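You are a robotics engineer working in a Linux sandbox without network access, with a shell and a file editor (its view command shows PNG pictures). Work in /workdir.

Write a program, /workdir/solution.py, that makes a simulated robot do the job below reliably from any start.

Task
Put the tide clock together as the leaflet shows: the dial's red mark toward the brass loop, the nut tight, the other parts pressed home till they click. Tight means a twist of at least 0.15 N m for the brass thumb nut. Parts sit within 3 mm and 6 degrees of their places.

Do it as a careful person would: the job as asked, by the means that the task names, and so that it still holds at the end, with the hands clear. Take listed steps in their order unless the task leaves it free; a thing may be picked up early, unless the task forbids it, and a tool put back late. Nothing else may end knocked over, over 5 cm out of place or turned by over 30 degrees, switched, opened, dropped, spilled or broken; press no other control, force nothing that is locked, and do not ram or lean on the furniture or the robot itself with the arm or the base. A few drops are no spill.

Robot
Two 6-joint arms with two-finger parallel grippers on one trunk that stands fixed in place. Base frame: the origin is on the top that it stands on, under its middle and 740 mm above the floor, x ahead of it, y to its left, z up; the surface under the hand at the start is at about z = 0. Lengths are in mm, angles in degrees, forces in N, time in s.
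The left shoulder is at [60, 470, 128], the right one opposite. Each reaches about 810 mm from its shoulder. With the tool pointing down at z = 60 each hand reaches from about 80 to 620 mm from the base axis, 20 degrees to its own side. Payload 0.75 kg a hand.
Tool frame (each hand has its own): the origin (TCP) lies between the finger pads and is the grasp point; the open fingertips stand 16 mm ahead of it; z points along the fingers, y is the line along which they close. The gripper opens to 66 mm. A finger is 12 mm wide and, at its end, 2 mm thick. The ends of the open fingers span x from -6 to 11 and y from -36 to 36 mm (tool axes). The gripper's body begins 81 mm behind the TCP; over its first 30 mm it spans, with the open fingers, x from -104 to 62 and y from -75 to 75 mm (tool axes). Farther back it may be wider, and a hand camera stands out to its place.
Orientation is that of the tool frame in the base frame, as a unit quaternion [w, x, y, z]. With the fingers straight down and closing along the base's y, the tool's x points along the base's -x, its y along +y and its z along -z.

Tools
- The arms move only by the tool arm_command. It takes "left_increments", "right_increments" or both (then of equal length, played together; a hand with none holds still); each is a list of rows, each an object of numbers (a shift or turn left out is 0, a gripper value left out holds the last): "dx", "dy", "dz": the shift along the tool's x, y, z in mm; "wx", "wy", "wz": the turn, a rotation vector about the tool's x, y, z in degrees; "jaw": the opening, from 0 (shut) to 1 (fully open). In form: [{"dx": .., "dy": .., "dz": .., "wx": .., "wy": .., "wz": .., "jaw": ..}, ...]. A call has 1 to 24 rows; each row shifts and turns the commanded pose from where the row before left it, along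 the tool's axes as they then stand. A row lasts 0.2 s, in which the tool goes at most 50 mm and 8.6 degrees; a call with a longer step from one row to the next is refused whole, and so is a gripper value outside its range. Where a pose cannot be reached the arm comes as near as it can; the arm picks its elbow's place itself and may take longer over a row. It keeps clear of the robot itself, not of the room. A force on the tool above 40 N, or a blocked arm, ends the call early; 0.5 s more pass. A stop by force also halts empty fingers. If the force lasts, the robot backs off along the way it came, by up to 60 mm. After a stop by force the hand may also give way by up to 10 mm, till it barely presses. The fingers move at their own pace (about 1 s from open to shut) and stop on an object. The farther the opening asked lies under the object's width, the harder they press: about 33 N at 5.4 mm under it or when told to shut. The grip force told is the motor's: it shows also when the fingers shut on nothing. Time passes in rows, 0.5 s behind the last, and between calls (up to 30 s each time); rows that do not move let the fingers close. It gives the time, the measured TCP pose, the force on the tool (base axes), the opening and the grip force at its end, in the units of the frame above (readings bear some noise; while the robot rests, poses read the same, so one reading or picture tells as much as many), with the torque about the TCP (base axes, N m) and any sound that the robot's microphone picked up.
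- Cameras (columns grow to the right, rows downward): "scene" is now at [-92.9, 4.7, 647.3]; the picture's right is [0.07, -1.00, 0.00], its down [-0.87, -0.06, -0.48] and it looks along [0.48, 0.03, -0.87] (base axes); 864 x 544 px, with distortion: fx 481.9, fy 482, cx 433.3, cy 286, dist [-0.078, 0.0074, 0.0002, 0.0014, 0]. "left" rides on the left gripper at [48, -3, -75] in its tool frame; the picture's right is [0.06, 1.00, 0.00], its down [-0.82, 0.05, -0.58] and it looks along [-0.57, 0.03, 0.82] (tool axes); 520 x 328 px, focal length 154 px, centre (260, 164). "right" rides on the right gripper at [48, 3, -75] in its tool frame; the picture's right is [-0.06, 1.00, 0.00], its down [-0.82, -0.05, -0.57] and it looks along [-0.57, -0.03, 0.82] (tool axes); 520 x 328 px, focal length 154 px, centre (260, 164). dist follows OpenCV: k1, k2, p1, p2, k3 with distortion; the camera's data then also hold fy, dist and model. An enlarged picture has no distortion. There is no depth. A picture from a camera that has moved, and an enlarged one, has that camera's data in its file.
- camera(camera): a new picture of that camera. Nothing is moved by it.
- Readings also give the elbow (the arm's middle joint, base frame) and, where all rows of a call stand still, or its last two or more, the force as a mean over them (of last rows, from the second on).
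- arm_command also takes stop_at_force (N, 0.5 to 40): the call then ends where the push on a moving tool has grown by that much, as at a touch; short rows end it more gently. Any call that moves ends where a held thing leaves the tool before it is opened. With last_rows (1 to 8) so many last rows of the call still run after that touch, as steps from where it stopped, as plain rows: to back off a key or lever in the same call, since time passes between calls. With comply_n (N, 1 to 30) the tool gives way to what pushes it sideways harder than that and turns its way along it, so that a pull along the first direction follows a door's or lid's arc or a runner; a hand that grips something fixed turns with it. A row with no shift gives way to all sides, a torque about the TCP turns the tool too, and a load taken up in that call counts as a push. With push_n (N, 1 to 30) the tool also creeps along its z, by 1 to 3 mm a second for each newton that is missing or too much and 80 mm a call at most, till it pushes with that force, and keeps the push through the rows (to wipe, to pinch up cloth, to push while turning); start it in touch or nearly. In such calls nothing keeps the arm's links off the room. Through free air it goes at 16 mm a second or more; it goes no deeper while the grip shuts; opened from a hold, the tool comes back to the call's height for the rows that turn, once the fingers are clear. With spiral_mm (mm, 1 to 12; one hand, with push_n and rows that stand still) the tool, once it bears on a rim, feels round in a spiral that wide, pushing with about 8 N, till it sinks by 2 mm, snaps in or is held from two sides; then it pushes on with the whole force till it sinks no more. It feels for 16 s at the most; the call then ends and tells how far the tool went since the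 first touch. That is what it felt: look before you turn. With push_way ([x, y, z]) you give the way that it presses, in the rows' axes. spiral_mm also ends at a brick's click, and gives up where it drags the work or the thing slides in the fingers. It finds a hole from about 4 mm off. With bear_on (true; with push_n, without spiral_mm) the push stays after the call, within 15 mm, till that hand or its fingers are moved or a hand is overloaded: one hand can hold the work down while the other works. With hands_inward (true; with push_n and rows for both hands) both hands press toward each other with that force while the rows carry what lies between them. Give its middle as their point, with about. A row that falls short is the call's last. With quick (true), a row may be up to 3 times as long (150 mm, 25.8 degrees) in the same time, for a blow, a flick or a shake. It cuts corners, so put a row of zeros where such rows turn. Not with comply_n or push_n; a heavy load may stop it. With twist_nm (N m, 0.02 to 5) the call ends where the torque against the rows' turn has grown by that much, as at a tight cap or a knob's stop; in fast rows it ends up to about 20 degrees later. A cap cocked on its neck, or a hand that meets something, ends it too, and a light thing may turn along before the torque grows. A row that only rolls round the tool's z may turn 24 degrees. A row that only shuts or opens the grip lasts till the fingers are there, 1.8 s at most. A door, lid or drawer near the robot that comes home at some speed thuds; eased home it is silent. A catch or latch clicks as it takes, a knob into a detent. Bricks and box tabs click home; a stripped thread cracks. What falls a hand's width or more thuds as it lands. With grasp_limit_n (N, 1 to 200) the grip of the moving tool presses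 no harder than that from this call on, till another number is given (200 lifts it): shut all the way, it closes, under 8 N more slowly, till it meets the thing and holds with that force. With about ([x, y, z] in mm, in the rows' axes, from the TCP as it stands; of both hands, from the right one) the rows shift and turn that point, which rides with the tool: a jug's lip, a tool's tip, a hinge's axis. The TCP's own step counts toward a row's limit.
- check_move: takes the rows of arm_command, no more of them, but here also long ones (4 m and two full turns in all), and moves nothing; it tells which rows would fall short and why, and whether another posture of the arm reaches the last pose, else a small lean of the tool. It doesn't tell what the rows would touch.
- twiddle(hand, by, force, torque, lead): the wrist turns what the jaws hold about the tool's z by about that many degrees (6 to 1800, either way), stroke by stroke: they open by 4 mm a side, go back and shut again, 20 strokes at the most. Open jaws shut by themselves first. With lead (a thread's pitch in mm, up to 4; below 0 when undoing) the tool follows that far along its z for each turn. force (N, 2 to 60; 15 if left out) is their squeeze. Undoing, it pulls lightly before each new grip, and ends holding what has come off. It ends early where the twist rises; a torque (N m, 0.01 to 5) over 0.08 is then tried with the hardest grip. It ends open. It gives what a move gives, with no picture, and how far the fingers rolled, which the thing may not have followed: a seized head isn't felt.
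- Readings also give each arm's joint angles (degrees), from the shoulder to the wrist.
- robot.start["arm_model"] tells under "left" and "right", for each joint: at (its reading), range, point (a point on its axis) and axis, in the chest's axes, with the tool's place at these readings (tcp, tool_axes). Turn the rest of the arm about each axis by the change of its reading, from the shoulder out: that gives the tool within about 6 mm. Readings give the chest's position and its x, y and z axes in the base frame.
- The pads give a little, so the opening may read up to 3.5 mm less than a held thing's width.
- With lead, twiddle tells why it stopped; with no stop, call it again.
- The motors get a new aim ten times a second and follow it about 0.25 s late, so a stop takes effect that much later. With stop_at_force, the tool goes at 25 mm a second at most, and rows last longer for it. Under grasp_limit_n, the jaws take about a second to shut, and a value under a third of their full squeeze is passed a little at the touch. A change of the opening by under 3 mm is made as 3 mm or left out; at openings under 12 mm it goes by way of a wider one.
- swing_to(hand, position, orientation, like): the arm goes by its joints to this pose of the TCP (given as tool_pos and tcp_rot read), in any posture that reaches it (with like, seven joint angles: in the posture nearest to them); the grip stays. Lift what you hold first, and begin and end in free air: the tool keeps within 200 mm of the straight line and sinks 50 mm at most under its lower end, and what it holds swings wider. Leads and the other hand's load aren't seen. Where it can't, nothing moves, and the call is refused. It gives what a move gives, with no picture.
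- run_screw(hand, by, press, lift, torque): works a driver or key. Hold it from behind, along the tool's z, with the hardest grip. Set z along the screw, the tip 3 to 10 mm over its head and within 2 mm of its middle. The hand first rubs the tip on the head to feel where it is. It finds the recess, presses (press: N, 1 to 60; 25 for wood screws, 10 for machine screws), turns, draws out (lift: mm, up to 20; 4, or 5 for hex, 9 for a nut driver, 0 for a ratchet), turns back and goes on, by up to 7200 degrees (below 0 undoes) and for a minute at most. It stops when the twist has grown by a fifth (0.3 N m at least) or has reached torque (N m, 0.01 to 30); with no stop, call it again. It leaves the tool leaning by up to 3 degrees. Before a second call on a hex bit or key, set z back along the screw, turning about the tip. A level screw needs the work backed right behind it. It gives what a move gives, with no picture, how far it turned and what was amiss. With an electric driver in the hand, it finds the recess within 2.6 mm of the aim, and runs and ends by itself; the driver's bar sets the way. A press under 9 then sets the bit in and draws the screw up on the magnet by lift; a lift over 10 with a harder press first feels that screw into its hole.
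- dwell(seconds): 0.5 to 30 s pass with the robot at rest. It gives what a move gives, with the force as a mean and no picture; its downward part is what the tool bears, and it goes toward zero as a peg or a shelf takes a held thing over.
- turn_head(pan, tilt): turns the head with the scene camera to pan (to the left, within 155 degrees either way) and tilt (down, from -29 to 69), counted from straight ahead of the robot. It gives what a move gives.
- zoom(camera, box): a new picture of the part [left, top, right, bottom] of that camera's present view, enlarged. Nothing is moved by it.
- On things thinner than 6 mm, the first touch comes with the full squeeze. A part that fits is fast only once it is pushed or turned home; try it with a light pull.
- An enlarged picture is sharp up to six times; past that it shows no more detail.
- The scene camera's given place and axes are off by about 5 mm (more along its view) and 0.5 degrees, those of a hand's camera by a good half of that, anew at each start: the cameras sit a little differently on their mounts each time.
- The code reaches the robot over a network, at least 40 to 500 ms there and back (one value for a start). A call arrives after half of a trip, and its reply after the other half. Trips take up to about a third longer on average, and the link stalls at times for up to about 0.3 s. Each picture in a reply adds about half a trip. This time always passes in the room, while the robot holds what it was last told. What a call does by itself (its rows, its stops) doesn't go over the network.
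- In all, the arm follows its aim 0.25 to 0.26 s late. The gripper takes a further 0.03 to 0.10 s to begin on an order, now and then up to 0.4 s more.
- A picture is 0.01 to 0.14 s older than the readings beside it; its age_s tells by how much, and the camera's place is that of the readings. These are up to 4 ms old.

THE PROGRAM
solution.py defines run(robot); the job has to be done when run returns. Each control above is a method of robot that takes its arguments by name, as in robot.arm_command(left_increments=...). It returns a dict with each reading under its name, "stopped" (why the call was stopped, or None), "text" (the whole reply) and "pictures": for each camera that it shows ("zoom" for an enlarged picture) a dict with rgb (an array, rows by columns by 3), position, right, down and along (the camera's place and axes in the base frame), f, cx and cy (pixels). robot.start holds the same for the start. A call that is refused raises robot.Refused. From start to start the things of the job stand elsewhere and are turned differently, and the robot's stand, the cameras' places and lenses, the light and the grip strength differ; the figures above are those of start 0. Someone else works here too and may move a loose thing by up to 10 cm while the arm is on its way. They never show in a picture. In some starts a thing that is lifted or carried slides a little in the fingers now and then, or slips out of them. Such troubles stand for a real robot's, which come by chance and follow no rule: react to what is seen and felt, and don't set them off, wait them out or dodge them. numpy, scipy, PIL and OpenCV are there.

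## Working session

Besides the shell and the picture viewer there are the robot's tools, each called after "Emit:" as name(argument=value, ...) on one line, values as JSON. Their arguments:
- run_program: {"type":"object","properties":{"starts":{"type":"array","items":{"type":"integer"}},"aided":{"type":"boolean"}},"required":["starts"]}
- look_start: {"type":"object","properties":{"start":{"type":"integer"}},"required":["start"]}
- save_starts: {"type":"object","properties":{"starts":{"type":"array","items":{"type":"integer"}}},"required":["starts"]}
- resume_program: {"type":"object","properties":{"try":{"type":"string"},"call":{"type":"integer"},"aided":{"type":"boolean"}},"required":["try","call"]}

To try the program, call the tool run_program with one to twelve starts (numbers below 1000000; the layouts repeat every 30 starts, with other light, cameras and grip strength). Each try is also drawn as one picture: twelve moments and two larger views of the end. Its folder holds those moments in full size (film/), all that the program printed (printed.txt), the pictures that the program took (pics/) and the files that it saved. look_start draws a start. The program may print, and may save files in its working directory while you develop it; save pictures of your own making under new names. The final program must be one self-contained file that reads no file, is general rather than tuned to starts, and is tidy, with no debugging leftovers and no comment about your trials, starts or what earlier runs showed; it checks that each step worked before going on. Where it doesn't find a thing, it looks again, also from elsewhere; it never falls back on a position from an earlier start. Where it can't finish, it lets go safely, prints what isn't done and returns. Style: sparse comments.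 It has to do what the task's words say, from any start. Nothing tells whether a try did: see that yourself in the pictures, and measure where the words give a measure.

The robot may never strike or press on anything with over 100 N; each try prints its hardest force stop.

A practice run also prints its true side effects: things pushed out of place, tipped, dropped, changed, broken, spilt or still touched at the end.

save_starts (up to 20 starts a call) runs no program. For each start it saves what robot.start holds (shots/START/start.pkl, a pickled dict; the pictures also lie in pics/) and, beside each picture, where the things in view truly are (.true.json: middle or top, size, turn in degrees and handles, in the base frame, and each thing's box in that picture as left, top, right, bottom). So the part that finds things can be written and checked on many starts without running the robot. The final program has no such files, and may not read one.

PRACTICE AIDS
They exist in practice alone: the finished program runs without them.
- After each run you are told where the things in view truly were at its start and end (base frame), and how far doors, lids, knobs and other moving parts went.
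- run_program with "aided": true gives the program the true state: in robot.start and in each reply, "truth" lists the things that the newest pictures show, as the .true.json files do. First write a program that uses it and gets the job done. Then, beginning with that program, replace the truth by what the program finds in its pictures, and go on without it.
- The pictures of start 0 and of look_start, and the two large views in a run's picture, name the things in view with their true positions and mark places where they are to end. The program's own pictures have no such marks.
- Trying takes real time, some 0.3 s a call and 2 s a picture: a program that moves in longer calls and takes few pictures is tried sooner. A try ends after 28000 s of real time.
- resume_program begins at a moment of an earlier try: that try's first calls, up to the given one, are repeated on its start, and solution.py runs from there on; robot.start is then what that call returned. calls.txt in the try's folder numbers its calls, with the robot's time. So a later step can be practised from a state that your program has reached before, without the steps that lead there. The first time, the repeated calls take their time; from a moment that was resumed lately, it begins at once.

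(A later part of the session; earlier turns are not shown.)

```bash
cd /workdir && ls && wc -l src/*.py dbg.py
```

```text
build.py
dbg.py
dev.py
devmore.py
devshapes.py
dim.pkl
dv.py
e1.py
fits0.pkl
fits1.pkl
fits2.pkl
h9.py
kin.py
lib0.py
mont.py
obs9.pkl
off.py
old
pics
plot.py
runs
shots
solution.py
src
start0
tune.py
v
x.py
   72 src/a_geom.py
   97 src/b_shape.py
  124 src/c_parts.py
  157 src/d_view.py
   67 src/d_wmap.py
   83 src/e_belief.py
  246 src/f_arm.py
  168 src/g_eye.py
  149 src/h_bench.py
   56 src/h_job.py
  422 src/i_job.py
   78 dbg.py
 1719 total
```

```bash
cd /workdir && cat src/a_geom.py src/b_shape.py src/c_parts.py
```

```text
"""Puts the tide clock together: cell, movement, dial, nut, hand, rim."""
from collections import namedtuple
from itertools import product

import cv2
import numpy as np
from scipy.spatial.transform import Rotation

X, Y, Z = np.eye(3)


def rot(v):
    return cv2.Rodrigues(np.asarray(v, float))[0]


def rotvec(R):
    return Rotation.from_matrix(R).as_rotvec()


def frame(p=(0, 0, 0), R=None, yaw=0.0):
    T = np.eye(4)
    T[:3, :3] = rot(Z * np.radians(yaw)) if R is None else R
    T[:3, 3] = p
    return T


def inv(T):
    return frame(-T[:3, :3].T @ T[:3, 3], T[:3, :3].T)


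def apply(T, P):
    return np.asarray(P, float) @ T[:3, :3].T + T[:3, 3]


def nudged(T, d):
    """T shifted by d[:3] and turned by d[3:] about its own origin, in base axes."""
    return frame(T[:3, 3] + d[:3], rot(d[3:]) @ T[:3, :3])


def offset(A, B):
    """The nudge that takes B to A."""
    return np.r_[A[:3, 3] - B[:3, 3], rotvec(A[:3, :3] @ B[:3, :3].T)]


def down(p, yaw):
    """The tool at p with its fingers straight down."""
    return frame(p, yaw=yaw) @ np.diag([-1.0, 1, -1, 1])


def raised(T, dz):
    return frame(T[:3, 3] + Z * dz, T[:3, :3])


def yaw_of(T):
    return np.degrees(np.arctan2(T[1, 0] - T[0, 1], T[0, 0] + T[1, 1]))


def tilt_of(T):
    return np.degrees(np.arccos(np.clip(T[2, 2], -1, 1)))


def wrap(angle, period=360.0):
    return (angle + period / 2) % period - period / 2


def unit(v):
    return v / np.maximum(np.linalg.norm(v, axis=-1, keepdims=True), 1e-12)


def spread(xy, z, tilt, yaw):
    return np.r_[xy, xy, z, np.radians([tilt, tilt, yaw])]


# ---------------------------------------------------------------- edge models

# What the inner side of an edge looks like beside its outer side.
DARK, LIGHT, RED, BLUE, GOLD, WARM, ANY = range(7)


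class Shape:
    """Edge samples and upright solids of a part, in the part's own frame."""

    def __init__(self):
        self.rows, self.rods, self.blocks, self.tubes = [], [], [], []
        self.table = None

    def add(self, P, along, out, n1, n2, kind, drawn):
        P = np.atleast_2d(P)
        cols = [np.broadcast_to(v, P.shape) for v in (P, along, out, n1, n2)]
        self.rows.append(np.hstack(cols + [np.tile([kind, drawn], (len(P), 1))]))
        self.table = None

    def line(self, a, b, out, kind, n, faces=None):
        a, b = np.array(a, float), np.array(b, float)
        s = (np.arange(n)[:, None] + 1.0) / (n + 1)
        self.add(a + s * (b - a), unit(b - a), out, *(faces or (Z, Z)), kind, faces is None)

    def polygon(self, corners, z, kind, n):
        """A flat outline, counter-clockwise."""
        for a, b in zip(corners, corners[1:] + corners[:1]):
            self.line((*a, z), (*b, z), unit(np.array([b[1] - a[1], a[0] - b[0], 0.0])), kind, n)

    def circle(self, r, centre, kind, n, side=1, face=1, drawn=False, axis=Z):
        """A cylinder's rim: side -1 for a bore, face -1 for its lower end."""
        a = (np.arange(n)[:, None] + 0.5) * 2 * np.pi / n
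        u = np.roll(axis, 1)
        radial = np.cos(a) * u + np.sin(a) * np.cross(axis, u)
        out = side * radial + (0 if drawn else face * axis)
        self.add(centre + r * radial, np.cross(axis, radial), out, face * axis, side * radial, kind, drawn)

    def rod(self, r, a, b, kind, n):
        self.rods.append((r, np.array(a, float), np.array(b, float), kind, n))

    def block(self, lo, hi, kind=None, n=(3, 3, 1)):
        lo, hi = np.minimum(lo, hi), np.maximum(lo, hi)
        self.blocks.append((lo, hi))
        if kind is None:
            return
        for i in range(3):
            j, k = (i + 1) % 3, (i + 2) % 3
            for sj in (-1, 1):
                for sk in (-1, 1):
                    a = lo.astype(float)
                    a[j], a[k] = (hi if sj > 0 else lo)[j], (hi if sk > 0 else lo)[k]
                    b = a.copy()
                    b[i] = hi[i]
                    faces = sj * np.eye(3)[j], sk * np.eye(3)[k]
                    self.line(a, b, faces[0] + faces[1], kind, n[i], faces)

    def tube(self, r_in, r_out, z0, z1):
        self.tubes.append((r_in, r_out, z0, z1))

    def hides(self, P, eye, margin=0.0):
        ray = eye - P
        ray[:, 2] = np.maximum(ray[:, 2], 1e-3)
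        hidden = np.zeros(len(P), bool)

        def crossing(z0, z1):
            h = np.linspace(z0, z1, 2 + int((z1 - z0) / 1.5))[:, None] - P[:, 2]
            return P[:, :2] + (h / ray[:, 2])[..., None] * ray[:, :2], h > 0.5

        for lo, hi in self.blocks:
            xy, above = crossing(lo[2], hi[2])
            hidden |= (above & ((xy > lo[:2] - margin) & (xy < hi[:2] + margin)).all(-1)).any(0)
        for r_in, r_out, z0, z1 in self.tubes:
            xy, above = crossing(z0, z1)
            r = np.linalg.norm(xy, axis=-1)
            hidden |= (above & (r > r_in - margin - (r_in == 0)) & (r < r_out + margin)).any(0)
        return hidden

    def samples(self, eye):
        """Points, tangents, outward directions, kinds, and which of them show from eye."""
        if self.table is None:
            self.table = np.vstack(self.rows)
        rows = [self.table]
        for r, a, b, kind, n in self.rods:
            axis = unit(b - a)
            to_eye = eye - a - axis * ((eye - a) @ axis)
            c = min(r / np.linalg.norm(to_eye), 1.0)
            for side in (-1, 1):
                out = c * unit(to_eye) + side * np.sqrt(1 - c * c) * np.cross(axis, unit(to_eye))
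                P = a + (np.arange(n)[:, None] + 1.0) / (n + 1) * (b - a) + r * out
                rows.append(np.hstack([P, np.tile(np.r_[axis, out, to_eye, to_eye, kind, 1], (n, 1))]))
        t = np.vstack(rows)
        P, sight = t[:, :3], eye - t[:, :3]
        f1, f2 = (t[:, 9:12] * sight).sum(1) > 0, (t[:, 12:15] * sight).sum(1) > 0
        shows = np.where(t[:, 16] > 0, f1, f1 != f2) & ~self.hides(P, eye, -0.25)
        return P, t[:, 3:6], t[:, 6:9], t[:, 15].astype(int), shows



# ---------------------------------------------------------------- the kit's outlines
# Each frame lies under the part's axis, the cell's on it. The loop, the red mark and the
# hand's tip lie toward +y, the cell's gold end toward +x.

SIDES = (-1, 1)


def case_shape(bare=True):
    s = Shape()
    s.tube(74.4, 85, 0, 36)
    s.tube(74.4, 79, 36, 41)
    s.circle(85, Z * 36, WARM, 90)
    s.circle(85, Z * 4, WARM, 90, face=-1)
    for r, side, n in ((15.8, 1, 28), (8.9, -1, 16)):
        s.circle(r, np.array([0, 99, 32.8]), GOLD, n, side)
        s.circle(r, np.array([0, 99, 28.2]), GOLD, n, side, -1)
    if not bare:
        return s
    s.circle(74.4, Z * 41, LIGHT, 90, side=-1, drawn=True)
    s.block((-26, 43, 11.4), (26, 58, 12.6))
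    for a in SIDES:
        for b in SIDES:
            s.block((a * 27.7, b * 16.2, 11.4), (a * 30.9, b * 30.9, 17.6), DARK, (1, 5, 1))
            s.block((a * 16.2, b * 27.7, 11.4), (a * 30.9, b * 30.9, 17.6), DARK, (5, 1, 1))
            s.block((a * 15.1, 50.5 + b * 7.5, 11.4), (a * 20.9, 50.5 + b * 10.3, 17.2), DARK, (2, 1, 1))
        s.block((a * 26.3, 43.5, 11.4), (a * 29.3, 57.5, 23))
        s.polygon([(a * 38 + u * 6.1, 47.5 + v * 6.1) for u, v in ((-1, -1), (1, -1), (1, 1), (-1, 1))], 11.4, BLUE, 4)
        for z, face in ((12.6, Z), (11.4, -Z)):
            s.line((-14, 50.5 + a * 7.5, z), (14, 50.5 + a * 7.5, z), a * Y + face, DARK, 8, (face, a * Y))
    return s


def cell_shape():
    s, axis = Shape(), np.zeros(3)
    s.block((-25, -5, -5), (23.6, 5, 5))
    s.rod(6.8, axis - X * 25, axis + X * 8.9, BLUE, 16)
    s.rod(6.8, axis + X * 8.9, axis + X * 23.6, GOLD, 7)
    s.circle(6.8, axis - X * 25, BLUE, 24, face=-1, axis=X)
    s.circle(6.8, axis + X * 23.6, GOLD, 24, axis=X)
    a = np.linspace(0, 2 * np.pi, 24, endpoint=False)[:, None]
    radial = np.cos(a) * Y + np.sin(a) * Z
    s.add(axis + X * 8.9 + 6.8 * radial, np.cross(X, radial), X, radial, radial, BLUE, True)
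    return s


def movement_shape():
    s = Shape()
    s.block((-26.75, -26.75, 0.2), (26.75, 26.75, 16.9), DARK, (16, 16, 4))
    s.tube(0, 3.9, 17, 37.3)
    s.tube(0, 2, 37.3, 46)
    s.rod(3.9, Z * 17, Z * 37.3, GOLD, 8)
    s.circle(3.9, Z * 17, GOLD, 14, face=-1)
    s.circle(3.9, Z * 37.3, GOLD, 14)
    s.rod(2, Z * 39, Z * 45.6, ANY, 3)
    return s


def dial_shape():
    s = Shape()
    s.tube(0, 73, 0, 3.2)
    s.tube(0, 11.8, 3.2, 12)
    s.circle(70.8, Z * 3.2, DARK, 72, drawn=True)
    s.circle(69.7, Z * 3.2, DARK, 72, side=-1, drawn=True)
    s.polygon([(-11.65, 45.1), (11.65, 45.1), (0, 69.7)], 3.2, RED, 10)
    s.circle(11.8, Z * 12, GOLD, 32)
    s.circle(11.8, Z * 3.2, GOLD, 32, face=-1)
    s.rod(11.8, Z * 3.2, Z * 12, GOLD, 2)
    s.circle(4.35, Z * 12, ANY, 16, side=-1, drawn=True)
    return s


def nut_shape():
    s = Shape()
    s.tube(0, 13.5, 0, 7.5)
    s.circle(13.5, Z * 7.5, ANY, 72)
    s.circle(13.5, Z * 0, ANY, 72, face=-1)
    s.rod(13.5, Z * 0, Z * 8, ANY, 2)
    s.circle(4.3, Z * 8, ANY, 28, side=-1, drawn=True)
    return s


def hand_shape():
    s = Shape()
    s.tube(0, 7.4, 0, 11.4)
    s.circle(7.4, Z * 11.4, RED, 28)
    s.circle(7.4, Z * 0, RED, 28, face=-1)
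    s.rod(7.4, Z * 0, Z * 11.4, RED, 3)
    for a in SIDES:
        s.line((a * 4.1, 8, 1.3), (a * 1.4, 58.2, 1.3), a * X, RED, 22)
        s.line((a * 3.5, -8, 1.3), (a * 5.2, -20, 1.3), a * X, RED, 6)
    s.line((-5.2, -20, 1.3), (5.2, -20, 1.3), -Y, RED, 6)
    s.line((-0.6, 58.2, 1.3), (0.6, 58.2, 1.3), Y, RED, 2)
    return s


def rim_shape():
    s = Shape()
    s.tube(76, 84, 7, 15)
    s.circle(86, Z * 16, BLUE, 90)
    s.circle(85.85, Z * 0, BLUE, 90, face=-1)
    s.circle(75.9, Z * 18, BLUE, 90, side=-1)
    s.circle(73.9, Z * 5.8, BLUE, 90, side=-1, face=-1)
    return s


def finger_shape(opening):
    """The outline of both fingers as the hand's camera sees it, in the tool frame."""
    s = Shape()
    for a in SIDES:
        tip, inner, back, top, heel = ((x, a * (opening / 2 + y), z) for x, y, z in (
            (8.28, 2.1, 15.84), (8.28, 0, 15.84), (-1.57, 0, 15.74), (14.44, 15.7, -15), (-12, 2.7, -15)))
        for p, q, out, n in ((tip, top, X + Z, 14), (tip, inner, X + Z, 2),
                             (inner, back, Z - a * Y, 10), (back, heel, -X - a * Y, 14)):
            s.line(p, q, out, DARK, n, (-Z, Z))
    return s


def finger_hulls(opening):
    lower = [(9.5, -0.7, 16.5), (9.5, 3, 16.5), (-3, -0.7, 16.5), (15.5, 17, -14), (-14, 2, -15),
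             (-26, 5, -50), (20, 32, -40), (-26, 32, -50)]
    upper = [(23, 2, -25), (23, 32, -25), (23, 2, -62), (23, 32, -62), (-20, 4, -50), (-20, 32, -50)]
    return [(np.array(P) + Y * opening / 2) * (1, a, 1) for a in SIDES for P in (lower, upper)]
```

```bash
cd /workdir && cat src/d_view.py src/d_wmap.py src/e_belief.py
```

```text
# ---------------------------------------------------------------- pictures

CHANNELS = np.array([[-1 / 3, -1 / 3, -1 / 3], [1 / 3, 1 / 3, 1 / 3], [1, -0.5, -0.5],
                     [-1, 0, 1], [0.3, 0.7, -1], [1, 0, -1]], np.float32)


def camera_pose(pic):
    R = np.array([pic["right"], pic["down"], pic["along"]], float).T
    return frame(pic["position"], Rotation.from_matrix(R).as_matrix())


class View:
    """A picture, with the best known pose of its camera and what stands in the way."""

    def __init__(self, pic, T=None):
        self.rgb = np.asarray(pic["rgb"], np.float32)
        self.h, self.w = self.rgb.shape[:2]
        self.f = np.array([pic["f"], pic.get("fy", pic["f"])])
        self.centre = np.array([pic["cx"], pic["cy"]]) - 0.5
        self.dist = pic.get("dist")
        self.T = camera_pose(pic) if T is None else T
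        self.mask = np.zeros((self.h, self.w), np.uint8)
        self.smooth = cv2.GaussianBlur(self.rgb, (0, 0), 0.7)

    def project(self, P):
        C = apply(inv(self.T), P)
        xy = C[..., :2] / np.maximum(C[..., 2:], 1e-3)
        if self.dist is not None:
            k1, k2, p1, p2 = self.dist[:4]
            x, y = np.clip(xy[..., 0], -2, 2), np.clip(xy[..., 1], -2, 2)
            r2 = x * x + y * y
            g = 1 + k1 * r2 + k2 * r2 * r2
            xy = np.stack([x * g + 2 * p1 * x * y + p2 * (r2 + 2 * x * x),
                           y * g + 2 * p2 * x * y + p1 * (r2 + 2 * y * y)], -1)
        return xy * self.f + self.centre

    def scale(self, p):
        """Pixels per mm at p."""
        return self.f[0] / max(apply(inv(self.T), p)[2], 20.0)

    def free(self, uv, border=3):
        u, v = np.round(uv).astype(int).T
        inside = (u >= border) & (u < self.w - border) & (v >= border) & (v < self.h - border)
        return inside & (self.mask[v.clip(0, self.h - 1), u.clip(0, self.w - 1)] == 0)

    def blank(self, P):
        """Leaves out the convex hull of the points P."""
        uv = self.project(P).clip(-20000, 20000)
        cv2.fillConvexPoly(self.mask, cv2.convexHull(np.round(uv).astype(np.int32)), 1)

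    def outline(self, shape, T, others=()):
        """The visible samples of a shape at T: base points, pixels, outward normals, kinds."""
        eye = self.T[:3, 3]
        P, along, out, kind, shows = shape.samples(apply(inv(T), eye))
        P, along, out = apply(T, P), along @ T[:3, :3].T, out @ T[:3, :3].T
        for other, To in others:
            shows &= ~other.hides(apply(inv(To), P), apply(inv(To), eye), 1.0)
        uv = self.project(P)
        normal = unit(self.project(P + 0.1 * along) - uv)[:, ::-1] * [1, -1]
        normal *= np.where(((self.project(P + 0.1 * out) - uv) * normal).sum(1) < 0, -1, 1)[:, None]
        keep = shows & self.free(uv)
        return P[keep], uv[keep], normal[keep], kind[keep]

    def edges(self, uv, normal, kind, radius):
        """For each sample, the distance along its normal to the best edge, and that edge's worth."""
        s = np.arange(-np.ceil(radius) - 3, np.ceil(radius) + 3.1, 0.5)
        line = uv[:, None] + s[None, :, None] * normal[:, None]
        tangent = (normal[:, ::-1] * [1, -1])[:, None]
        rgb = sum(cv2.remap(self.smooth, (line + k * tangent).astype(np.float32), None,
                            cv2.INTER_LINEAR, borderMode=cv2.BORDER_REPLICATE) for k in (-1.5, 0, 1.5)) / 3
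        lg = np.log(rgb + 14)
        step = lg[:, :-6] - lg[:, 6:]
        signed = np.einsum("nsc,nc->ns", step, CHANNELS[np.minimum(kind, WARM)])
        strength = np.where((kind == ANY)[:, None], 0.7 * np.linalg.norm(step, axis=2), signed)
        slope = np.linalg.norm(rgb[:, 2:-4] - rgb[:, 4:-2], axis=2)
        s = s[3:-3]
        mid = slope[:, 1:-1]
        peak = (mid >= slope[:, :-2]) & (mid > slope[:, 2:])
        worth = np.tanh(np.maximum(strength[:, 1:-1] - 0.04, 0) / 0.3) * peak
        i = np.argmax(worth * np.exp(-0.7 * (s[1:-1] / radius) ** 2), axis=1)
        n = np.arange(len(uv))
        a, b, c = slope[n, i], slope[n, i + 1], slope[n, i + 2]
        fine = np.clip(0.5 * (a - c) / np.minimum(a - 2 * b + c, -1e-6), -0.5, 0.5)
        return s[i + 1] + 0.5 * fine, worth[n, i]

    def jacobian(self, P, normal, origin):
        """Pixels along the normals for a nudge of the points P about origin."""
        uv = self.project(P)
        g = np.stack([((self.project(P + 0.05 * e) - uv) * normal).sum(1) / 0.05 for e in np.eye(3)], 1)
        return np.hstack([g, np.cross(P - origin, g)])


class Fit:
    """What pictures say about a pose: rows @ (nudge of T) = values, each with unit noise."""

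    def __init__(self, T, rows=np.zeros((0, 6)), values=(), kinds=(), met=()):
        self.T, self.rows, self.values, self.kinds, self.met = T, rows, np.array(values), np.array(kinds), np.array(met)
        self.support = self.met.mean() if len(met) else 0.0

    def share(self, kind):
        """The support among the edges of one kind; 0 if too few of them show."""
        met = self.met[self.kinds == kind]
        return met.mean() if len(met) > 5 else 0.0


def search(view, shape, starts, reach, others=()):
    """Slides the outline of each start over the picture, and gives the pose that matches best."""
    px = view.scale(starts[0][:3, 3])
    k = min(1.0, 0.9 / px, 45 / (reach * px))
    small = cv2.resize(view.rgb, None, fx=k, fy=k, interpolation=cv2.INTER_AREA)
    lg = np.log(cv2.GaussianBlur(small, (0, 0), 0.9) + 14)
    n = int(np.ceil(reach * px * k))
    gx, gy = (np.pad(cv2.Sobel(lg, cv2.CV_32F, *d) * 0.4, ((n, n + 1), (n, n + 1), (0, 0))) for d in ((1, 0), (0, 1)))
    best = (-1.0, starts[len(starts) // 2])
    for T in starts:
        _, uv, normal, kind = view.outline(shape, T, others)
        if len(uv) < 8:
            continue
        pick = np.unique(np.linspace(0, len(uv) - 1, 160).astype(int))
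        total = np.zeros((2 * n + 1, 2 * n + 1), np.float32)
        for (u, v), (nu, nv), kd in zip(np.round((uv[pick] + 0.5) * k - 0.5).astype(int),
                                        normal[pick].astype(np.float32), kind[pick]):
            box = np.s_[v:v + 2 * n + 1, u:u + 2 * n + 1]
            g = -nu * gx[box] - nv * gy[box]
            total += np.tanh((0.5 * np.sqrt((g * g).sum(2)) if kd == ANY else g @ CHANNELS[kd]) / 0.3)
        v, u = np.unravel_index(np.argmax(total), total.shape)
        if total[v, u] / len(pick) > best[0]:
            middle = T[:3, 3].copy()
            aim = view.project(middle) + (np.array([u, v]) - n) / k
            for _ in range(3):
                here = view.project(middle)
                J = np.stack([view.project(middle + e) - here for e in (X, Y)], 1)
                middle[:2] += np.linalg.solve(J, aim - here)
            best = (total[v, u] / len(pick), frame(middle, T[:3, :3]))
    return best[1]


def fit(view, shape, T, prior, cov, others=(), radii=(3, 2, 1.4, 1, 0.6)):
    """Draws a shape onto the edges in the view, starting at T; cov says how well prior is known."""
    stiff = np.linalg.inv(cov + np.diag(spread(0.01, 0.01, 0.01, 0.01) ** 2))
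    for radius in radii:
        P, uv, normal, kind = view.outline(shape, T, others)
        if len(P) < 8:
            return Fit(T)
        px = view.scale(T[:3, 3])
        r, noise = max(radius * px, 2.0), np.hypot(0.35, 0.07 * px)
        d, worth = view.edges(uv, normal, kind, r)
        J, d = view.jacobian(P, normal, T[:3, 3]) / noise, d / noise
        step = np.zeros(6)
        for width in (0.6, 0.45, 0.3, 0.3):
            w = min(0.5, 40 / len(d)) * worth / (1 + ((d - J @ step) / max(width * r / noise, 1.5)) ** 2) ** 2
            step = np.linalg.solve(J.T @ (w[:, None] * J) + stiff, J.T @ (w * d) + stiff @ offset(prior, T))
        T = nudged(T, step)
    left = d - J @ step
    Q, rows = np.linalg.qr(np.sqrt(w)[:, None] * J)
    return Fit(T, rows, Q.T @ (np.sqrt(w) * left), kind, (np.abs(left) < 3) & (worth > 0.15))


class Map:
    """A view laid flat on the table: its colours beside the table's, and the room between things."""
    CELL, LEVEL = 2.5, 6.0
    CORNER, SIZE = np.array([-60.0, -480.0]), (272, 456)

    def __init__(self, view):
        self.eye = view.T[:3, 3]
        self.xy = self.CORNER + self.CELL * np.stack(np.indices(self.SIZE), -1)
        points = np.concatenate([self.xy, np.full((*self.SIZE, 1), self.LEVEL)], -1)
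        uv = view.project(points).clip(-5000, 5000).astype(np.float32)
        self.seen = view.free(uv.reshape(-1, 2)).reshape(self.SIZE) & (apply(inv(view.T), points)[..., 2] > 20)
        rgb = cv2.remap(view.smooth, uv, None, cv2.INTER_LINEAR)
        lg = np.log(rgb + 8)
        middle = self.seen & (np.abs(self.xy - (240, 50)) < (200, 400)).all(-1)
        lg -= np.median(lg[middle], axis=0) if middle.any() else 0
        r, g, b = np.moveaxis(lg, -1, 0)
        light, tint = lg.mean(-1), lg.std(-1)
        slope = np.hypot(cv2.Sobel(light, cv2.CV_32F, 1, 0), cv2.Sobel(light, cv2.CV_32F, 0, 1)) / 8
        self.colours = {name: np.clip(v, 0, 1) * self.seen for name, v in dict(
            blue=(b - r - 0.2) / 0.2, warm=(r - b - 0.25) / 0.2, dark=(-light - 0.45) / 0.3,
            red=np.minimum(r - g - 0.3, r + b - 2 * g - 0.1) / 0.2,
            brass=np.maximum((r - b - 0.25) / 0.2, (rgb[..., :2].min(-1) - 235) / 10),
            odd=np.maximum.reduce([(tint - 0.07) / 0.05, (slope - 0.05) / 0.04, (-light - 0.7) / 0.2])).items()}

    def cells(self, P):
        """The cells in which the points P show."""
        flat = self.eye + (P - self.eye) * (self.eye[2] - self.LEVEL) / (self.eye[2] - P[..., 2:])
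        return np.round((flat[..., :2] - self.CORNER) / self.CELL).astype(np.int32).clip(0, np.subtract(self.SIZE, 1))

    def point(self, xy, z):
        """The point at height z that shows at xy."""
        return self.eye + (np.r_[xy, self.LEVEL] - self.eye) * (self.eye[2] - z) / (self.eye[2] - self.LEVEL)

    def cover(self, P):
        """The cells that the convex hull of the points P hides, with a small border."""
        mask = np.zeros(self.SIZE, np.uint8)
        cv2.fillConvexPoly(mask, cv2.convexHull(self.cells(P)[:, ::-1].copy()), 1)
        return cv2.dilate(mask, np.ones((7, 7), np.uint8)) > 0

    def ring(self, colour, r_in, r_out):
        n = int(r_out / self.CELL) + 1
        r = self.CELL * np.hypot(*np.mgrid[-n:n + 1, -n:n + 1])
        kernel = ((r >= r_in) & (r <= r_out)).astype(np.float32)
        return cv2.filter2D(self.colours[colour], -1, kernel / kernel.sum(), borderType=cv2.BORDER_CONSTANT)

    def candidates(self, rings, taken=()):
        """The places that best match rings of (colour, r_in, r_out, share); a share below 0 speaks against."""
        score = np.ones(self.SIZE, np.float32)
        for colour, r_in, r_out, share in rings:
            amount = np.minimum(self.ring(colour, r_in, r_out) / abs(share), 1)
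            score *= amount if share > 0 else 1 - amount
        for P in taken:
            score[self.cover(P)] *= 0.25
        score, places = cv2.GaussianBlur(score, (0, 0), 1.2), []
        while len(places) < 5 and score.max() > 0.08:
            places.append(self.xy[np.unravel_index(np.argmax(score), self.SIZE)])
            score[np.linalg.norm(self.xy - places[-1], axis=-1) < max(25, 0.6 * rings[0][2])] = 0
        return places

    def room(self, own=None):
        """For each cell, the distance to the nearest thing other than the one with the points own."""
        free = self.seen & (self.colours["odd"] < 0.5)
        if own is not None:
            free |= self.cover(own)
        return cv2.distanceTransform(free.astype(np.uint8), cv2.DIST_L2, 5) * self.CELL


# ---------------------------------------------------------------- what is where

def about(p, origin):
    """Turns a nudge about p into the same nudge about origin."""
    M = np.eye(6)
    M[:3, 3:] = np.cross(np.eye(3), origin - p).T
    return M


class Belief:
    """One Kalman filter for the arms' errors, the cameras' places and the parts' poses."""

    def __init__(self):
        self.P, self.members = np.zeros((0, 0)), []

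    def enrol(self, member, n):
        self.members.append(member)
        self.P = np.pad(self.P, (0, n))
        return slice(len(self.P) - n, len(self.P))

    def loosen(self, slot, sigma, keep=1.0):
        self.P[slot] *= keep
        self.P[:, slot] *= keep
        self.P[slot, slot] += np.diag(np.square(sigma))

    def between(self, body, camera):
        origin = body.T[:3, 3]
        return body.jacobian(origin) - camera.jacobian(origin)

    def doubt(self, body, camera):
        H = self.between(body, camera)
        return H @ self.P @ H.T

    def weigh(self, body, camera, found):
        A = found.rows
        H, y = A @ self.between(body, camera), found.values + A @ offset(found.T, body.T)
        S = H @ self.P @ H.T + np.eye(len(A)) + (A * spread(0.1, 0.2, 0.08, 0.08) ** 2) @ A.T
        return H, y, np.linalg.inv(S)

    def surprise(self, body, camera, found):
        _, y, W = self.weigh(body, camera, found)
        return y @ W @ y

    def learn(self, body, camera, found):
        H, y, W = self.weigh(body, camera, found)
        gain = self.P @ H.T @ W
        self.P -= gain @ H @ self.P
        self.P = (self.P + self.P.T) / 2
        change = gain @ y
        for member in self.members:
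            member.correct(change[member.slot])


class Body:
    """A part or a camera. It rides on its parent, if it has one."""

    def __init__(self, belief, T, sigma, parent=None):
        self.belief, self.slot = belief, belief.enrol(self, 6)
        self.put(T, sigma, parent)

    def put(self, local, sigma, parent=None):
        self.local, self.parent = local, parent
        self.belief.loosen(self.slot, sigma, keep=0.0)

    def correct(self, d):
        self.local = nudged(self.local, d)

    def shake(self, sigma, pivot=None):
        """Allows that it has moved on its parent, turning about pivot or about its own origin."""
        M = np.eye(6) if pivot is None else about(pivot, self.local[:3, 3])
        self.belief.P[self.slot, self.slot] += (M * np.square(sigma)) @ M.T

    @property
    def T(self):
        return self.parent.T @ self.local if self.parent else self.local

    def jacobian(self, origin):
        J = self.parent.jacobian(origin) if self.parent else np.zeros((6, len(self.belief.P)))
        R = self.parent.T[:3, :3] if self.parent else np.eye(3)
        J[:, self.slot] = about(self.T[:3, 3], origin) @ np.kron(np.eye(2), R)
        return J
```

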